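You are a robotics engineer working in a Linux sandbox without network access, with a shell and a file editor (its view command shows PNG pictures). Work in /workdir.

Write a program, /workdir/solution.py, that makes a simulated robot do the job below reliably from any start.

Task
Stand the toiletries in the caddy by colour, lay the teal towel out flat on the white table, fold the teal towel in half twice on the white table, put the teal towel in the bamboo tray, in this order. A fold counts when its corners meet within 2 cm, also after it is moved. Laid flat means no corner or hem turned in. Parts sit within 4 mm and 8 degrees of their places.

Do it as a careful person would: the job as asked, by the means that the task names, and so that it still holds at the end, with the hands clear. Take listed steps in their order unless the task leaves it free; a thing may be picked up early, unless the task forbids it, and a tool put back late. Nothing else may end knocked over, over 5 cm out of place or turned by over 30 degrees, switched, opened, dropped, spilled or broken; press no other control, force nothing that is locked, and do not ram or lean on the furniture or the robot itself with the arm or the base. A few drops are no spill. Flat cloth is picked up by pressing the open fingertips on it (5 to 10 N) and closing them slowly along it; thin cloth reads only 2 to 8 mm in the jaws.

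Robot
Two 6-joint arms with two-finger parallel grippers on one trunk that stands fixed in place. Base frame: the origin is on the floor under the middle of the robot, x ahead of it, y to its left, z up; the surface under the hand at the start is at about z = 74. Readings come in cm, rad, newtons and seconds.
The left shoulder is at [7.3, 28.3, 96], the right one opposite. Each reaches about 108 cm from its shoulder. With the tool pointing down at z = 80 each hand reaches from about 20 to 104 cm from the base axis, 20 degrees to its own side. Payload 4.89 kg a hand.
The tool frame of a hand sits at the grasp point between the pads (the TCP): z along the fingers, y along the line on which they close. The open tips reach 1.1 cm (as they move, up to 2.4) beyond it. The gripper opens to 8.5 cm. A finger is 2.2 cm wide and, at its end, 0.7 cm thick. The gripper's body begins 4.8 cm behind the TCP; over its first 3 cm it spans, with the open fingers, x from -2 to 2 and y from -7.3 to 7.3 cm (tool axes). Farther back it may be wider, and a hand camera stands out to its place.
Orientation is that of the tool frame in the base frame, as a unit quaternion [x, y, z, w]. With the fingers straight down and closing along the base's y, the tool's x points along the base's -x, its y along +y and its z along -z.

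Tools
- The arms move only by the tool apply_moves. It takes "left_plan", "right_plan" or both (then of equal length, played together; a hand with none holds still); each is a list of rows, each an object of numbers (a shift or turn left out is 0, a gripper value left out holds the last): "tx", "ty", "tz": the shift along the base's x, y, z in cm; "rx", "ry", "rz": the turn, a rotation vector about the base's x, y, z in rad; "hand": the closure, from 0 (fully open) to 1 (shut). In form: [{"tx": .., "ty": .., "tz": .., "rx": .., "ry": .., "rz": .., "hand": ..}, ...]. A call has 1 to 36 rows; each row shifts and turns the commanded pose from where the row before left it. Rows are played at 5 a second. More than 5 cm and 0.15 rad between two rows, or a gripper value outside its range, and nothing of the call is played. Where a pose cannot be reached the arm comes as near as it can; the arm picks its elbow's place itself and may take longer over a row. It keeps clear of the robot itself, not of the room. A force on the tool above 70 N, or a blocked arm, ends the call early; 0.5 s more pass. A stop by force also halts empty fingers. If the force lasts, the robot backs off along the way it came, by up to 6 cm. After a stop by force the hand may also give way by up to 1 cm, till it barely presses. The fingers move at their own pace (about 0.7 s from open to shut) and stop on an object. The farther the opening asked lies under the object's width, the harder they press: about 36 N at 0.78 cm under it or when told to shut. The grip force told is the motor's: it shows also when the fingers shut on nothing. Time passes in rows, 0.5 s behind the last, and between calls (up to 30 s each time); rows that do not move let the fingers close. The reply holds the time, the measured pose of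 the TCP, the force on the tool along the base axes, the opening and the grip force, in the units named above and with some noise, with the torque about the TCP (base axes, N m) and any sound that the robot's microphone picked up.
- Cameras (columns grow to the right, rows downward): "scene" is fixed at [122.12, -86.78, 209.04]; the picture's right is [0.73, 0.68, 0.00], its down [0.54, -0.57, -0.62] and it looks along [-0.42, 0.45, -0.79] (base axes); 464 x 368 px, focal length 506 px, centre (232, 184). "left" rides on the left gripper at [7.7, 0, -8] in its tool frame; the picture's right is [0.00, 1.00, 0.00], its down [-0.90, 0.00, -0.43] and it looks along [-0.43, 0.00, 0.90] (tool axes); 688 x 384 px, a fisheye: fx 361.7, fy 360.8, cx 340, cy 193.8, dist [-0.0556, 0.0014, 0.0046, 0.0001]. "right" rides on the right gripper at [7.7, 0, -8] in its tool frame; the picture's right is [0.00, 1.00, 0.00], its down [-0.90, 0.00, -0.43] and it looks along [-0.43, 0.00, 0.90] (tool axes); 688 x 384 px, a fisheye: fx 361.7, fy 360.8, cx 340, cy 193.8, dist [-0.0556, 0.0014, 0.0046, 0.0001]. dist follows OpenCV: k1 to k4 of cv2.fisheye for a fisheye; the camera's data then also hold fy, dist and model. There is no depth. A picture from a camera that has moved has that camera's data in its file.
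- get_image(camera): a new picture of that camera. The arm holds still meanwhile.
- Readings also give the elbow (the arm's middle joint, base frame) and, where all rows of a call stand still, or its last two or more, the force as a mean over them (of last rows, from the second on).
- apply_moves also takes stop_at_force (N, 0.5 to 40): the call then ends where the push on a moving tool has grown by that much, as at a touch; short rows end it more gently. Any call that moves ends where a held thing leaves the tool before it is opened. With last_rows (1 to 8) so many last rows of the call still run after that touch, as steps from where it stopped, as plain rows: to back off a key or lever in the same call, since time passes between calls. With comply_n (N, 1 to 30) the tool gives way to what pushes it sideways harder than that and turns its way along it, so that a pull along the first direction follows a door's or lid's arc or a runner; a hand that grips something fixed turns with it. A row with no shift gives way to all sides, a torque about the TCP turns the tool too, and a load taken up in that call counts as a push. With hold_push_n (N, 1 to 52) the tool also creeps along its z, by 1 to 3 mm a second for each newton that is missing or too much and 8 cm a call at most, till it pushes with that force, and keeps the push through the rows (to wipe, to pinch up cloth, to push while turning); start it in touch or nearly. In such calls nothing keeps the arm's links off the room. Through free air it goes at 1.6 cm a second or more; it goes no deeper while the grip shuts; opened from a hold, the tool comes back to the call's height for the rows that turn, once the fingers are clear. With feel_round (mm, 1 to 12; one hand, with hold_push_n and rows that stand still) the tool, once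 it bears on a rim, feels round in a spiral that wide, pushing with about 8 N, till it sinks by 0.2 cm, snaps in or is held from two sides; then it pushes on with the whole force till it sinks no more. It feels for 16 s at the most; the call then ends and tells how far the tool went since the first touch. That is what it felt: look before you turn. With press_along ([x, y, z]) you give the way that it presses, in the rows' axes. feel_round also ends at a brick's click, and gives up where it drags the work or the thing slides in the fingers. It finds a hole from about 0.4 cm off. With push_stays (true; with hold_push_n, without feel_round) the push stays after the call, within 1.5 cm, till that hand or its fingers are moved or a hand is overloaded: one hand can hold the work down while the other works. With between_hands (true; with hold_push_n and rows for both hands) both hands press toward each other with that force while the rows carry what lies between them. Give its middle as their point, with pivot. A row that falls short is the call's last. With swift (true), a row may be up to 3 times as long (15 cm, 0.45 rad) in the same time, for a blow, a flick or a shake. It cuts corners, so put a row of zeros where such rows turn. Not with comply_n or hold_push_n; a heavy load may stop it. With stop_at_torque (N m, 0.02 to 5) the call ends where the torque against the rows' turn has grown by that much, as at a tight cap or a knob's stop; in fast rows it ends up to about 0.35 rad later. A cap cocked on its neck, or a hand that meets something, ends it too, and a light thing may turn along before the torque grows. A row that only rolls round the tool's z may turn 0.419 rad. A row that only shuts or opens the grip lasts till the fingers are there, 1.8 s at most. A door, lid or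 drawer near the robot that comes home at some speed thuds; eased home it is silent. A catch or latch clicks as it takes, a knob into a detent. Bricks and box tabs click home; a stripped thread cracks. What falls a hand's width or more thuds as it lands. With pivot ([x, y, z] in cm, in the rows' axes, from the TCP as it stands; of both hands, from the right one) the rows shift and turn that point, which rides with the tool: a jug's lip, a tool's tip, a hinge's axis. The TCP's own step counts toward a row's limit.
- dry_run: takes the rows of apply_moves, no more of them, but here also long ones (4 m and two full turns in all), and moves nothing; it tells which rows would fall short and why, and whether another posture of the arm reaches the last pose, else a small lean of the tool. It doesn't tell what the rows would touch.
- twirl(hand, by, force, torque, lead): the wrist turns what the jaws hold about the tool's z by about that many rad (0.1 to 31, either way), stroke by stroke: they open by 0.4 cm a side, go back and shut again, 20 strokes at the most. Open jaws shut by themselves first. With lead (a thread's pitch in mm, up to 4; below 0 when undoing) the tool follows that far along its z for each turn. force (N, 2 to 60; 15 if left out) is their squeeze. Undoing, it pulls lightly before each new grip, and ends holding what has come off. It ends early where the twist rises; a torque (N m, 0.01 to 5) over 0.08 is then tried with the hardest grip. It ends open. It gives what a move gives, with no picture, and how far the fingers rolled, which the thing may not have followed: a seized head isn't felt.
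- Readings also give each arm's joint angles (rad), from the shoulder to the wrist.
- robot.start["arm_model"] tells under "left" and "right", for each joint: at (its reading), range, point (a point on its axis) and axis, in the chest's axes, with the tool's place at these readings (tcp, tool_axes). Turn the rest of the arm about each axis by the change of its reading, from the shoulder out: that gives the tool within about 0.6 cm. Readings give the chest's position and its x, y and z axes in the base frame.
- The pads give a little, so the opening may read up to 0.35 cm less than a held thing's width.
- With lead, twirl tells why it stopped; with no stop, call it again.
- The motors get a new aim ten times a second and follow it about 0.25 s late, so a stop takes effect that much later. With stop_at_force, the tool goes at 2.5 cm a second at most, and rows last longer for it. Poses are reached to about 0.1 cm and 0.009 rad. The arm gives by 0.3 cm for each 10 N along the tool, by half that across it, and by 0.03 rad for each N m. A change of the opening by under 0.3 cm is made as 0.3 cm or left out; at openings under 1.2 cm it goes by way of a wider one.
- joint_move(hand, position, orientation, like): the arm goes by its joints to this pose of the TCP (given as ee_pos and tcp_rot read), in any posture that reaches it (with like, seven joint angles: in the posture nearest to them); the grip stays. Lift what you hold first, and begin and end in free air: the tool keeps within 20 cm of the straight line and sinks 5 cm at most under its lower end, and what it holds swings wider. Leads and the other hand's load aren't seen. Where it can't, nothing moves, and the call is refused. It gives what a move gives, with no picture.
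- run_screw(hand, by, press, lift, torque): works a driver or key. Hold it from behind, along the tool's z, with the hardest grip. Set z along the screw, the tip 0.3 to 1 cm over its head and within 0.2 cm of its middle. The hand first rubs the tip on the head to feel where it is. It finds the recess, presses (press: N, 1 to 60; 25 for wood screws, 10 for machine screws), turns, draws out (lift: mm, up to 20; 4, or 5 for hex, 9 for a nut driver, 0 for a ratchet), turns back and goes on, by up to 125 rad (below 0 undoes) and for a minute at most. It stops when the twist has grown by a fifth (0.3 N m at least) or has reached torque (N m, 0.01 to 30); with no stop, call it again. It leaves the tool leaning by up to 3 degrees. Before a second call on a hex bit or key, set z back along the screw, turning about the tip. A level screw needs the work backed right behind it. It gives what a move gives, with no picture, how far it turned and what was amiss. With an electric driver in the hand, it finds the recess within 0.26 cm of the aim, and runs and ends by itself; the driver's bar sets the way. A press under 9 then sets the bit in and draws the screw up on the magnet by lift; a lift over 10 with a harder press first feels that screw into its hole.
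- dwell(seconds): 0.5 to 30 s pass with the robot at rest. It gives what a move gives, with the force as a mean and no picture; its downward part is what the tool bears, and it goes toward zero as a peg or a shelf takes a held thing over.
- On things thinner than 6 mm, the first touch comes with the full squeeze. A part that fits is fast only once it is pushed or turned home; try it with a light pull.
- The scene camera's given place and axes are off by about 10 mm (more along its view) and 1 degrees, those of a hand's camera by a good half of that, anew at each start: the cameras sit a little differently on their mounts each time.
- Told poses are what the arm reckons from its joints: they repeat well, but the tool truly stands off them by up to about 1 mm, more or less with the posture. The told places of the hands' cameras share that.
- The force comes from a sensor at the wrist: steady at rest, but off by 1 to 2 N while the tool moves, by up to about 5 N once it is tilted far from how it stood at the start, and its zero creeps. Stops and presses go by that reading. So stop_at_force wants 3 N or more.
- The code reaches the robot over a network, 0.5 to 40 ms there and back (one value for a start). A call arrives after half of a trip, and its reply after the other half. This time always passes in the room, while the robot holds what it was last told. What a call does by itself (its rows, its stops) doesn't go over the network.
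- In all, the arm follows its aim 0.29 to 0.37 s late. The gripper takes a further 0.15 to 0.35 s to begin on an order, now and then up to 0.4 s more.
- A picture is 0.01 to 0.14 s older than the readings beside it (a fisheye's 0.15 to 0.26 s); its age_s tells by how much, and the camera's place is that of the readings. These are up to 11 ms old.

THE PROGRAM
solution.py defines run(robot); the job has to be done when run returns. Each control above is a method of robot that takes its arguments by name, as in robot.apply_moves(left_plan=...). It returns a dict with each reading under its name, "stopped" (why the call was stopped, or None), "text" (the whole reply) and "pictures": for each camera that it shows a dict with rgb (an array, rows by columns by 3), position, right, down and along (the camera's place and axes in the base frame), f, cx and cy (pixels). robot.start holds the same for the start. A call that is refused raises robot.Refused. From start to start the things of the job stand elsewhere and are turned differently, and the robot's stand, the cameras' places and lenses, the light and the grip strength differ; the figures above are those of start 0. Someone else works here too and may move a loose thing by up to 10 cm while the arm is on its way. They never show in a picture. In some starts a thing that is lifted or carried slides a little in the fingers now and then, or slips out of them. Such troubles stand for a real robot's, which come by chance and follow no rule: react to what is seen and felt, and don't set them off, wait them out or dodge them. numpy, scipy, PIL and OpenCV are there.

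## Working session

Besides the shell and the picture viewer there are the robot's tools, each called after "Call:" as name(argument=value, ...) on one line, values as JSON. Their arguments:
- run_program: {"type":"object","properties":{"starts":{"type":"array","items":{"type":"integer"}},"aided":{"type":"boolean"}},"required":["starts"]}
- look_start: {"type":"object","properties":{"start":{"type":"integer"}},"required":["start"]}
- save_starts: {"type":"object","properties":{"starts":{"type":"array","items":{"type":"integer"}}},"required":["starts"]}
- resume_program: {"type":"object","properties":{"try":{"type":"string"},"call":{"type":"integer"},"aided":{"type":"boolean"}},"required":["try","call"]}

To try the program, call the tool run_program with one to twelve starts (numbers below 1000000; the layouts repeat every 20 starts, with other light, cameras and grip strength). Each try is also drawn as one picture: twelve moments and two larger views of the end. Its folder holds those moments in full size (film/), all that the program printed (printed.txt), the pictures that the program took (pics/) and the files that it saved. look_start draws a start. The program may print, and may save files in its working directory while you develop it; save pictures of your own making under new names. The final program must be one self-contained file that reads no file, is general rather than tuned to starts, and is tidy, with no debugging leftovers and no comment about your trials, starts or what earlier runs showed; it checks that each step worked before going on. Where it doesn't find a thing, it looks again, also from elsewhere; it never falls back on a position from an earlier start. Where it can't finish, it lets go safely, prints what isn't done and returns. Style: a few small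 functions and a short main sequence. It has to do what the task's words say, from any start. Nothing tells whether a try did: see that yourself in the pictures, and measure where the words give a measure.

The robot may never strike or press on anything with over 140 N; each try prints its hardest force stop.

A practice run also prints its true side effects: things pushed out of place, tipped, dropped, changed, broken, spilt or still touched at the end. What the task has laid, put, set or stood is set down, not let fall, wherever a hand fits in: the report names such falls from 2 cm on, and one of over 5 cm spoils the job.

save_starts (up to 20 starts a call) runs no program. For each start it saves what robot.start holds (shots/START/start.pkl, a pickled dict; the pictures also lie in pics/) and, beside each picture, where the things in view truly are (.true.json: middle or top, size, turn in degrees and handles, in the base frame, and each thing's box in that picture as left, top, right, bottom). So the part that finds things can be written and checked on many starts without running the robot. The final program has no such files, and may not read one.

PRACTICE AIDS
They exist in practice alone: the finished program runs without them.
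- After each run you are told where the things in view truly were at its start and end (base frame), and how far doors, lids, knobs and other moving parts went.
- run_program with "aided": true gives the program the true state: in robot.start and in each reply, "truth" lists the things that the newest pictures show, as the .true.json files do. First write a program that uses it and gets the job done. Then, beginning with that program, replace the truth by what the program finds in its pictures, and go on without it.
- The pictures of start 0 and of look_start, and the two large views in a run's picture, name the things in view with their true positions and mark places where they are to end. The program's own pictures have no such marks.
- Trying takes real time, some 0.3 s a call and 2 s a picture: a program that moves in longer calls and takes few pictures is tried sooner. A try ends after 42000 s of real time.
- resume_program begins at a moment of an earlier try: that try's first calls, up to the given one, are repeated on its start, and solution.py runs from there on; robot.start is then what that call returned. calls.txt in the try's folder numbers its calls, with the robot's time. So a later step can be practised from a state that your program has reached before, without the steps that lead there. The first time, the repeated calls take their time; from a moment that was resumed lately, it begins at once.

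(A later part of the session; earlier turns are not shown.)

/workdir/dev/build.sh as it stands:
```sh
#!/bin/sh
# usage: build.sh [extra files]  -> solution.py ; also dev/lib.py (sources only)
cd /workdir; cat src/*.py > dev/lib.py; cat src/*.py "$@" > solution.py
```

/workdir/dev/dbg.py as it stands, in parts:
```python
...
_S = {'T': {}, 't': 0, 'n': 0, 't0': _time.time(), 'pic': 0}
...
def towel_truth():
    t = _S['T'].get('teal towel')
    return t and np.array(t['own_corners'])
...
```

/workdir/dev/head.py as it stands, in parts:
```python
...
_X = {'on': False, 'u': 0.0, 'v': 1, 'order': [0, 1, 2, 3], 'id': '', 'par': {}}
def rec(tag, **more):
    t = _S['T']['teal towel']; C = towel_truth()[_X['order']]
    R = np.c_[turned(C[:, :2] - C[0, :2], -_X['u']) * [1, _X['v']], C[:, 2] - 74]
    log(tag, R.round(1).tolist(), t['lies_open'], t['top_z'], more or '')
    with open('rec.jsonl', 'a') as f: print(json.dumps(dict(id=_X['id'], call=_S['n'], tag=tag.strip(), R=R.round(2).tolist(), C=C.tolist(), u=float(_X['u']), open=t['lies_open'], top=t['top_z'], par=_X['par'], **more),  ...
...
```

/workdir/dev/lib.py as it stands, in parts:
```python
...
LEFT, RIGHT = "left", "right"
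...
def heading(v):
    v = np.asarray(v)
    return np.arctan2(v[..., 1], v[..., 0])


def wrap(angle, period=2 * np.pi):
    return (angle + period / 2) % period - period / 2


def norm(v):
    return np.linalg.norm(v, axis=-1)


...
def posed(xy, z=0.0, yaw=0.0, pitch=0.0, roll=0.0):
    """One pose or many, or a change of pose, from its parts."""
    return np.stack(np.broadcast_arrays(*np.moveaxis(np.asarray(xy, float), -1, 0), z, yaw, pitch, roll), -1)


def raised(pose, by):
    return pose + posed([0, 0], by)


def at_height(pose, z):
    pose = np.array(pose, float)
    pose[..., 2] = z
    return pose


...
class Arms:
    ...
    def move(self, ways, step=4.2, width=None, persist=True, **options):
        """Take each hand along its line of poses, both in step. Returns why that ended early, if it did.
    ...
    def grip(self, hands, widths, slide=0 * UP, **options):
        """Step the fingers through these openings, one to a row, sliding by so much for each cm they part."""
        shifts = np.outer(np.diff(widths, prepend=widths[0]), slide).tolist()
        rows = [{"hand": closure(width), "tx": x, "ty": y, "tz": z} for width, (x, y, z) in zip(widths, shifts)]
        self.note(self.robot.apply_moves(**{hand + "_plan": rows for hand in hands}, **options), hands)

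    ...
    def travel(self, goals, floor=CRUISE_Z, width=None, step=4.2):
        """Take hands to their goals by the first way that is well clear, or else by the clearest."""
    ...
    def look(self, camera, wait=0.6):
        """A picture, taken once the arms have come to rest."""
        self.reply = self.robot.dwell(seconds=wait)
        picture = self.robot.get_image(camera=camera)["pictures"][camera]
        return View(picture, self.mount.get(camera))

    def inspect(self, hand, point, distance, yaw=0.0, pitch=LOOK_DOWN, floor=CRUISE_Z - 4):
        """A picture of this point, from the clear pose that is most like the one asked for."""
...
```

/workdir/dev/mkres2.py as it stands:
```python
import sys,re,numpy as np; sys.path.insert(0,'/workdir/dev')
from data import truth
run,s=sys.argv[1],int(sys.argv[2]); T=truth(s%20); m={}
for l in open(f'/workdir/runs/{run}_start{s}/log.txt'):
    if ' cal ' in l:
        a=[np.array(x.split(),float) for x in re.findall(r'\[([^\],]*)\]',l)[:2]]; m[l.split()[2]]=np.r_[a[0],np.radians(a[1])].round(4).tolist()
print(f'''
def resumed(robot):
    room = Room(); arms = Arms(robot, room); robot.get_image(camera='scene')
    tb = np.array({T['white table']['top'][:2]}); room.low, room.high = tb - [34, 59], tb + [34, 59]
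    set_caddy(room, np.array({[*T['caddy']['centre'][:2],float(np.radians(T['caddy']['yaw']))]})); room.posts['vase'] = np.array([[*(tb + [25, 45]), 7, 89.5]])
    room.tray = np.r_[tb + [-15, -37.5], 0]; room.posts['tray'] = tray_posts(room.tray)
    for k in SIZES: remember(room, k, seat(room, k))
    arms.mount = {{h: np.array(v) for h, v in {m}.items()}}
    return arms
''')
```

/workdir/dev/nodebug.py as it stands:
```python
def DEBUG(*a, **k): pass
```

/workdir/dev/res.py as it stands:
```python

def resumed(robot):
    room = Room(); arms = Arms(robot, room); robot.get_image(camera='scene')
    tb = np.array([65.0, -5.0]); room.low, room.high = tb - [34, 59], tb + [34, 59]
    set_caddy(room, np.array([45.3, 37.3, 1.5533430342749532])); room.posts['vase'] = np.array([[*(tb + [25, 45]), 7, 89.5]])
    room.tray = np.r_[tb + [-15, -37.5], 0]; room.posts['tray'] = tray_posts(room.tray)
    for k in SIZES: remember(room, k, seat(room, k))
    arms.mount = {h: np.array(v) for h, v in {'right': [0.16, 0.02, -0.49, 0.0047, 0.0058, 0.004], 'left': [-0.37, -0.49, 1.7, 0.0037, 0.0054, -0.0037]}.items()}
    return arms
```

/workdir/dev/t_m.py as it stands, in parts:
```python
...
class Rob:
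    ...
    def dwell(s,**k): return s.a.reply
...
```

```bash
cd /workdir && python3 dev/mkres2.py 049 108 > dev/res.py && cat > dev/main_r7.py <<'E'


def show(arms, tag):
    arms.look(RIGHT); C = towel_truth(); C = C[_X.setdefault('o', np.argsort(C[:, 2]))]; R = C - C[0]
    print(tag, R[1:].round(1).tolist(), '3d', norm(R[3]).round(2), 'top', _S['T']['teal towel']['top_z'])
def pat(arms, xy, yaw, width, force):
    p = posed(xy, 81.5, wrap(yaw, np.pi))
    arms.travel({RIGHT: p}, floor=81.5, width=width)
    arms.move({RIGHT: [at_height(p, 74.0)]}, step=0.3, stop_at_force=force)
    z = arms.pose[RIGHT][2]
    arms.grip([RIGHT], [width] * 6, hold_push_n=force, press_along=[0, 0, -1])
    print('  z', round(z, 2), round(arms.pose[RIGHT][2], 2), arms.force(RIGHT))
    arms.move({RIGHT: [raised(p, 2)]}, step=1.0)
def run(robot):
    arms = resumed(robot); C = towel_truth(); c = C.mean(0); m = np.array(_S['T']['teal towel']['centre'])
    d = np.sign(m - c)[:2]
    arms.inspect(RIGHT, c, 18, wrap(heading(d)), -0.6, floor=78); show(arms, 'before')
    for k, (off, width, force) in enumerate((((1.0, 1.0), 0, 6), ((3, 3), 2, 6), ((2, 2), 3, 15), ((1.0, 1.0), 0, 15), ((5, 2), 2, 15))):
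        pat(arms, c[:2] + d * off, heading(d), width, force); show(arms, f'pat{k}')
    arms.inspect(RIGHT, c, 18, wrap(heading(d)), -0.6, floor=78); robot.dwell(seconds=10); show(arms, 'after')
E
sh dev/build.sh dev/caddies.py dev/head.py dev/track.py dev/nodebug.py dev/res.py dev/main_r7.py dev/dbg.py && python3 -c "import solution"
```

```text
(no output)
```

Call:
resume_program(try="049_start108", call=406, aided=true)

```text
start 108: the program ran to its end; ended at 847 s after 49 calls; force stops 0; side effects: none; picture: runs/050_start108/film.png
truly, at the start (base frame, cm): caddy middle [35.8, 46.2, 75.8], turned 89.0 degrees; shampoo miniature middle [56.0, 31.4, 79.0], turned -55.0 degrees; shower gel miniature middle [67.6, 38.9, 78.6], turned 170.0 degrees; lotion miniature middle [56.3, 41.3, 78.4], turned 75.0 degrees; after-sun miniature middle [56.5, 21.2, 78.2], turned 27.0 degrees; wrapped soap middle [62.9, 25.0, 77.3], turned 135.0 degrees; teal towel middle [43.8, -6.0, 75.9], its own corners [[42.8, 5.7, 74.6], [36.5, -2.3, 74.8], [29.6, -15.5, 74.4], [46.7, 2.1, 79.3]], 30% lying open; white table top [60.0, 0.0, 74.0], turned -90.0 degrees; bamboo tray top [45.0, -37.5, 74.5], turned -90.0 degrees; round vase middle [85.0, 45.0, 81.6], turned -90.0 degrees
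truly, at the end (base frame, cm): caddy middle [35.8, 46.2, 75.8], turned 89.0 degrees; shampoo miniature middle [35.6, 36.1, 79.8], turned -55.0 degrees; shower gel miniature middle [35.7, 41.2, 79.4], turned -130.0 degrees; lotion miniature middle [35.8, 46.2, 79.2], turned 135.0 degrees; after-sun miniature middle [36.0, 51.2, 79.0], turned 27.0 degrees; wrapped soap middle [36.1, 56.2, 78.1], turned -91.0 degrees; teal towel middle [45.1, -36.8, 75.7], its own corners [[55.3, -30.1, 76.0], [54.5, -30.0, 77.2], [54.6, -30.6, 74.8], [55.1, -30.4, 75.4]], 26% lying open; white table top [60.0, 0.0, 74.0], turned -90.0 degrees; bamboo tray top [45.0, -37.5, 74.5], turned -90.0 degrees; bamboo tray middle [45.0, -37.5, 75.2], turned -90.0 degrees
before [[0.4, 0.2, 0.6], [0.6, 0.4, 1.2], [-0.3, 0.3, 2.3]] 3d 2.34 top 78.5
  z 75.84 75.67 [-2.1 -0.3  6.1]
pat0 [[0.4, 0.2, 0.6], [0.7, 0.4, 1.2], [-0.2, 0.4, 2.4]] 3d 2.44 top 78.3
  z 76.04 75.94 [-1.6  0.1  5. ]
pat1 [[0.4, 0.2, 0.6], [0.6, 0.4, 1.2], [-0.3, 0.4, 2.3]] 3d 2.35 top 78.3
  z 75.78 75.57 [-2.1 -0.5 14.2]
pat2 [[0.5, 0.2, 0.6], [0.7, 0.5, 1.2], [-0.2, 0.4, 2.3]] 3d 2.34 top 78.3
  z 75.71 75.51 [-0.8  0.6 14.5]
pat3 [[0.5, 0.3, 0.6], [0.7, 0.5, 1.2], [-0.1, 0.5, 2.3]] 3d 2.36 top 78.2
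  z 75.85 75.65 [-1.5 -0.5 14. ]
pat4 [[0.5, 0.2, 0.6], [0.7, 0.5, 1.2], [-0.1, 0.6, 2.4]] 3d 2.48 top 78.2
after [[0.5, 0.2, 0.6], [0.7, 0.5, 1.2], [-0.1, 0.6, 2.4]] 3d 2.48 top 78.2
```

```bash
cd /workdir; ls runs/050_start108/pics | grep png | tr '\n' ' '; python3 - <<'E'
import cv2,glob,numpy as np
ps=sorted(glob.glob('/workdir/runs/050_start108/pics/*right.png'))
ims=[cv2.imread(p) for p in (ps[0],ps[1],ps[-1],ps[4])]
cv2.imwrite('/workdir/dev/m.png',np.vstack([np.hstack(ims[:2]),np.hstack(ims[2:])]))
E
python3 - <<'E'
import json,glob,numpy as np
rows=[]
for f in sorted(glob.glob('/workdir/runs/04[1-9]*/rec.jsonl')):
    cur={}; n=0
    for l in open(f):
        r=json.loads(l)
        if r['tag']=='0done': own=np.array(r['C'])
        if r['tag']=='1before': cur={'own':[int(np.argmin(np.linalg.norm(own-c,axis=1))) for c in np.array(r['C'])]}; n+=1
        cur[r['tag']]=np.array(r['R'])
        if r['tag']=='2done' and '1done' in cur and np.abs(cur['2done'][:,:2]).max()<2.5:
            rows.append((f[14:26],n,cur['own'][2],cur['1before'][:,2],cur['1done'][:,2],cur['2done'][:,2]))
for r in sorted(rows,key=lambda r:r[5][3]): print(r[0],r[1],r[2],*[x.round(1) for x in r[3:]])
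E
```

```text
454_right.png 455_scene.png 459_right.png 461_right.png 468_right.png 475_right.png 483_right.png 490_right.png 497_right.png 501_right.png 505_right.png 049_start100 1 1 [0.3 0.3 0.8 0.3] [0.3 1.4 0.8 2.2] [0.3 0.9 1.4 1.8]
042_start87/ 2 0 [0.7 0.8 0.4 0.3] [0.5 0.9 0.4 1.5] [0.5 0.9 1.2 1.9]
049_start103 4 2 [0.3 0.5 1.1 0.3] [0.3 0.9 0.7 1.7] [0.3 0.8 1.3 1.9]
041_start64/ 1 2 [0.3 1.3 0.3 0.7] [0.3 0.9 0.3 0.9] [0.3 0.9 1.5 2. ]
041_start67/ 2 0 [0.3 0.3 0.7 0.3] [0.3 1.4 0.6 1.8] [0.3 0.9 1.3 2. ]
041_start70/ 3 1 [0.3 0.7 1.7 0.4] [0.3 1.5 1.5 1.4] [0.3 0.9 1.5 2. ]
042_start81/ 3 2 [0.8 0.3 1.8 0.5] [0.4 1.  1.2 2.1] [0.3 0.8 1.8 2. ]
042_start87/ 1 0 [0.3 0.3 0.9 1.1] [0.3 1.5 0.7 1.6] [0.3 0.8 1.3 2. ]
049_start102 1 2 [0.4 0.3 1.1 0.5] [0.3 2.1 0.8 1.5] [0.3 0.9 1.4 2. ]
041_start64/ 3 0 [0.3 0.3 0.3 0.3] [0.3 1.8 0.3 1.6] [0.3 0.9 1.4 2.1]
041_start68/ 1 3 [0.3 0.4 1.4 0.4] [0.3 1.9 1.3 2.1] [0.3 0.8 1.2 2.1]
041_start69/ 1 2 [0.3 0.3 0.3 0.3] [0.3 0.9 0.3 1.8] [0.3 0.8 1.5 2.1]
041_start70/ 2 1 [0.6 0.3 0.3 0.3] [0.4 1.6 0.3 1.1] [0.3 0.9 1.1 2.1]
041_start72/ 2 1 [0.3 0.3 0.3 1.5] [0.3 1.9 0.3 1.3] [0.3 1.  1.6 2.1]
041_start75/ 2 0 [0.5 0.4 0.3 1.1] [0.5 1.6 0.3 0.5] [0.3 0.9 1.6 2.1]
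042_start81/ 1 0 [0.3 0.4 0.3 0.3] [0.3 2.2 0.3 1.7] [0.3 1.  0.9 2.1]
042_start82/ 3 0 [0.7 0.3 1.1 0.3] [0.5 1.6 0.7 1.6] [0.3 0.9 1.6 2.1]
042_start86/ 1 1 [0.3 0.4 0.8 0.3] [0.3 1.4 0.4 2.7] [0.3 0.9 1.3 2.1]
049_start104 1 2 [0.3 0.3 1.2 0.3] [0.3 1.4 0.4 1.8] [0.3 0.8 1.2 2.1]
049_start106 1 1 [0.3 0.3 0.9 0.3] [0.3 1.8 0.8 2.1] [0.3 0.9 1.5 2.1]
041_start74/ 2 0 [0.3 1.3 0.3 0.3] [0.3 0.9 0.3 1.4] [0.3 0.9 1.3 2.2]
041_start75/ 3 1 [0.6 0.9 0.3 0.4] [0.3 0.9 0.3 1.9] [0.3 0.8 1.4 2.2]
042_start79/ 2 2 [0.3 0.3 0.3 0.3] [0.3 1.8 0.3 1.4] [0.3 0.8 1.4 2.2]
042_start82/ 1 2 [0.7 0.3 0.5 0.7] [0.5 1.2 0.4 0.9] [0.3 0.9 1.4 2.2]
042_start82/ 2 3 [0.3 0.6 0.6 0.7] [0.3 1.8 0.6 1.6] [0.3 1.  1.6 2.2]
049_start100 2 1 [0.3 0.3 1.1 0.3] [0.3 1.6 0.7 1.6] [0.3 0.9 1.5 2.2]
049_start101 3 2 [0.3 0.3 0.3 0.3] [0.3 0.9 0.3 2.1] [0.3 0.8 1.3 2.2]
049_start103 2 2 [0.3 0.3 0.3 0.3] [0.3 1.1 0.3 1.6] [0.3 0.9 1.6 2.2]
049_start103 5 1 [0.3 0.3 0.3 0.5] [0.3 1.5 0.3 1.2] [0.3 0.9 1.6 2.2]
041_start64/ 2 2 [1.  1.  0.4 0.3] [0.6 1.3 0.3 1.5] [0.3 0.8 1.3 2.3]
041_start73/ 2 2 [0.3 0.3 0.3 0.6] [0.3 1.6 0.3 1.5] [0.3 0.9 1.6 2.3]
041_start74/ 1 3 [0.5 0.3 0.3 0.3] [0.3 1.6 0.3 1.6] [0.3 1.  1.5 2.3]
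042_start76/ 2 3 [0.5 0.3 0.3 0.4] [0.3 1.9 0.3 1.2] [0.3 1.  1.6 2.3]
042_start77/ 3 2 [0.3 0.3 0.4 0.3] [0.3 1.5 0.3 1.8] [0.3 0.8 1.4 2.3]
042_start79/ 1 0 [0.8 0.4 0.3 0.3] [0.3 1.9 0.3 1.5] [0.3 0.8 1.4 2.3]
042_start81/ 2 1 [0.3 0.3 0.3 0.4] [0.3 1.6 0.3 1.9] [0.3 0.9 1.3 2.3]
042_start85/ 2 1 [0.3 0.7 0.3 0.6] [0.3 1.4 0.3 1.4] [0.3 0.8 1.7 2.3]
042_start87/ 3 1 [0.3 0.3 0.3 0.3] [0.3 1.7 0.3 1.6] [0.3 1.1 1.6 2.3]
049_start104 4 2 [0.4 0.3 0.3 0.3] [0.3 0.9 0.3 1.8] [0.3 0.8 1.6 2.3]
049_start105 1 1 [0.4 0.5 0.3 0.3] [0.3 1.2 0.3 1.3] [0.3 0.9 1.2 2.3]
041_start65/ 1 3 [0.4 0.3 0.3 0.3] [0.3 1.4 0.3 1.6] [0.3 0.8 1.3 2.4]
041_start72/ 1 0 [0.9 0.4 0.3 0.3] [0.7 1.8 0.3 1.5] [0.3 0.9 1.4 2.4]
041_start74/ 3 0 [1.1 0.3 0.3 0.3] [0.6 1.3 0.3 1.7] [0.3 0.8 1.4 2.4]
042_start83/ 1 3 [0.3 0.3 0.5 0.3] [0.3 1.7 0.5 1.9] [0.3 0.8 1.3 2.4]
042_start83/ 2 3 [0.7 0.3 0.3 0.3] [0.7 2.  0.3 1.4] [0.3 0.9 1.3 2.4]
042_start83/ 3 2 [0.3 0.3 0.5 0.7] [0.3 0.8 0.3 1.6] [0.3 0.8 1.4 2.4]
042_start84/ 2 2 [0.3 0.3 0.3 0.4] [0.3 1.7 0.3 1. ] [0.3 1.  1.4 2.4]
049_start103 1 1 [0.3 0.6 0.3 0.3] [0.3 0.9 0.3 1.3] [0.3 0.8 1.2 2.4]
049_start105 2 2 [0.3 0.6 0.3 0.3] [0.3 0.9 0.3 1.9] [0.3 0.8 1.3 2.4]
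049_start109 1 1 [0.3 0.3 0.3 0.5] [0.3 1.6 0.3 1.9] [0.3 0.9 1.5 2.4]
049_start110 2 1 [0.3 0.3 0.3 0.3] [0.3 1.5 0.3 1.9] [0.3 0.9 1.4 2.4]
049_start111 1 2 [0.3 0.7 0.4 1. ] [0.3 0.9 0.3 1.7] [0.3 0.8 1.6 2.4]
041_start66/ 3 0 [0.3 0.6 0.3 0.3] [0.3 1.7 0.3 1.9] [0.3 0.8 1.2 2.5]
041_start68/ 3 3 [0.3 0.3 0.9 0.3] [0.3 1.8 0.8 1.9] [0.3 0.9 1.4 2.5]
041_start71/ 1 3 [0.3 0.3 0.3 0.3] [0.3 1.7 0.3 2. ] [0.3 0.9 1.3 2.5]
042_start76/ 1 3 [0.3 0.3 0.3 0.7] [0.3 2.  0.3 1.1] [0.3 0.9 1.4 2.5]
042_start78/ 3 3 [0.3 0.4 0.6 0.3] [0.3 1.6 0.6 1.7] [0.3 0.9 1.4 2.5]
042_start80/ 2 3 [0.9 0.3 0.4 0.4] [0.4 1.7 0.3 2. ] [0.3 0.9 1.4 2.5]
049_start103 3 0 [0.3 0.4 0.4 0.6] [0.3 1.4 0.3 1.4] [0.3 0.8 1.5 2.5]
041_start67/ 1 2 [0.3 0.3 0.5 0.3] [0.3 0.9 0.4 1.7] [0.3 0.8 1.3 2.6]
041_start68/ 2 2 [0.6 0.4 0.3 0.3] [0.6 1.2 0.3 1.3] [0.3 0.8 1.2 2.6]
041_start69/ 3 0 [0.7 0.4 0.3 1. ] [0.3 1.6 0.3 0.5] [0.3 0.8 1.8 2.6]
041_start72/ 3 2 [0.3 0.3 0.6 0.3] [0.3 1.  0.3 1.8] [0.3 0.9 1.4 2.6]
042_start78/ 1 1 [0.7 0.3 0.3 0.3] [0.4 1.7 0.3 0.9] [0.3 0.9 1.5 2.6]
042_start84/ 1 3 [0.7 0.7 0.3 0.3] [0.6 1.  0.3 1.6] [0.5 0.9 1.5 2.6]
049_start101 1 3 [0.3 0.6 0.3 0.3] [0.3 0.8 0.3 1.6] [0.3 0.8 1.1 2.6]
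041_start71/ 3 3 [0.7 0.3 0.3 0.7] [0.5 1.5 0.3 1.5] [0.3 0.9 1.4 2.7]
042_start78/ 2 3 [0.3 0.5 0.3 0.3] [0.3 1.3 0.3 1.6] [0.3 0.9 1.4 2.7]
042_start84/ 3 3 [0.3 0.3 0.3 0.3] [0.3 1.6 0.3 1.4] [0.3 0.9 1.4 2.7]
042_start86/ 3 1 [0.5 1.3 0.3 0.3] [0.3 1.6 0.3 2. ] [0.3 0.9 1.4 2.7]
049_start107 1 2 [0.3 0.3 0.3 0.3] [0.3 0.9 0.3 1.6] [0.3 0.7 1.2 2.7]
049_start110 1 0 [0.4 0.5 0.3 0.3] [0.3 1.4 0.3 1.6] [0.3 0.8 0.9 2.7]
041_start66/ 2 2 [0.3 0.3 0.3 0.6] [0.3 0.9 0.3 1.9] [0.3 0.8 1.2 2.8]
042_start79/ 3 0 [0.3 0.4 0.3 0.3] [0.3 1.3 0.3 2.1] [0.3 0.8 1.1 2.8]
049_start108 1 1 [0.4 0.6 0.3 0.3] [0.3 1.5 0.3 0.9] [0.3 0.9 1.4 2.8]
049_start106 2 3 [0.3 0.3 0.3 0.3] [0.3 1.5 0.3 1.7] [0.3 0.8 1.3 2.9]
041_start73/ 1 0 [1.  0.3 0.3 0.3] [0.4 1.9 0.3 1.7] [0.4 1.  1.5 3. ]
042_start85/ 1 1 [0.5 0.5 0.3 0.5] [0.5 2.  0.3 1.1] [0.5 0.9 1.5 3. ]
```

View /workdir/dev/m.png

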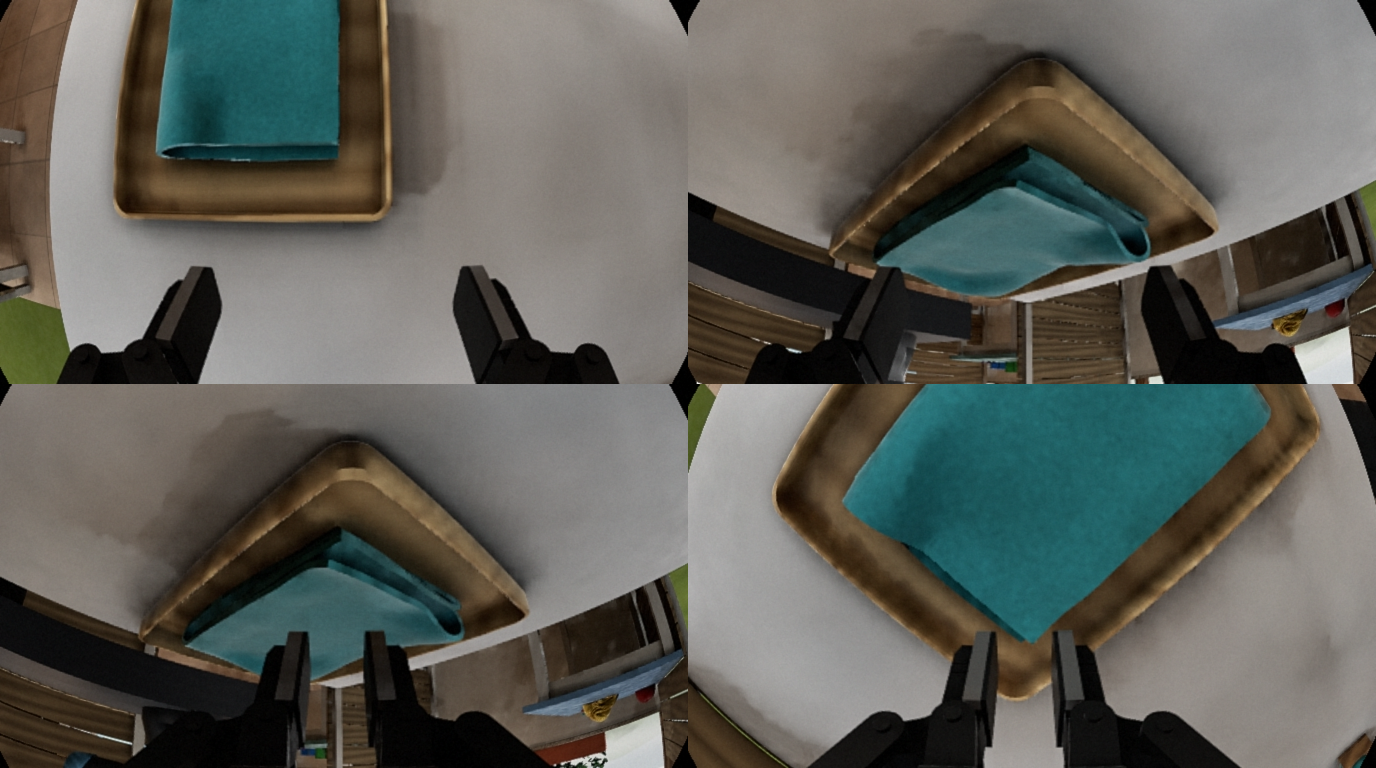

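```bash
cd /workdir && ls src && wc -l src/*.py && cat src/*.py | grep -v '#D$' > solution.py && wc -l solution.py && python3 -m pyflakes solution.py; grep -n 'log(\|DEBUG\|TRACK\|KEEP\|DONE\|SEEN\|truth\|open(' solution.py
```

```text
a_core.py
b_move.py
c_view.py
d_find.py
e_items.py
f_towel.py
g_cloth.py
h_fold.py
i_main.py
  207 src/a_core.py
  173 src/b_move.py
  201 src/c_view.py
  193 src/d_find.py
  400 src/e_items.py
  122 src/f_towel.py
  248 src/g_cloth.py
  121 src/h_fold.py
  148 src/i_main.py
 1813 total
1771 solution.py
1650:    shade = np.log(view.sample(view.value, points) + 0.05)
python3.13: No module named pyflakes
```

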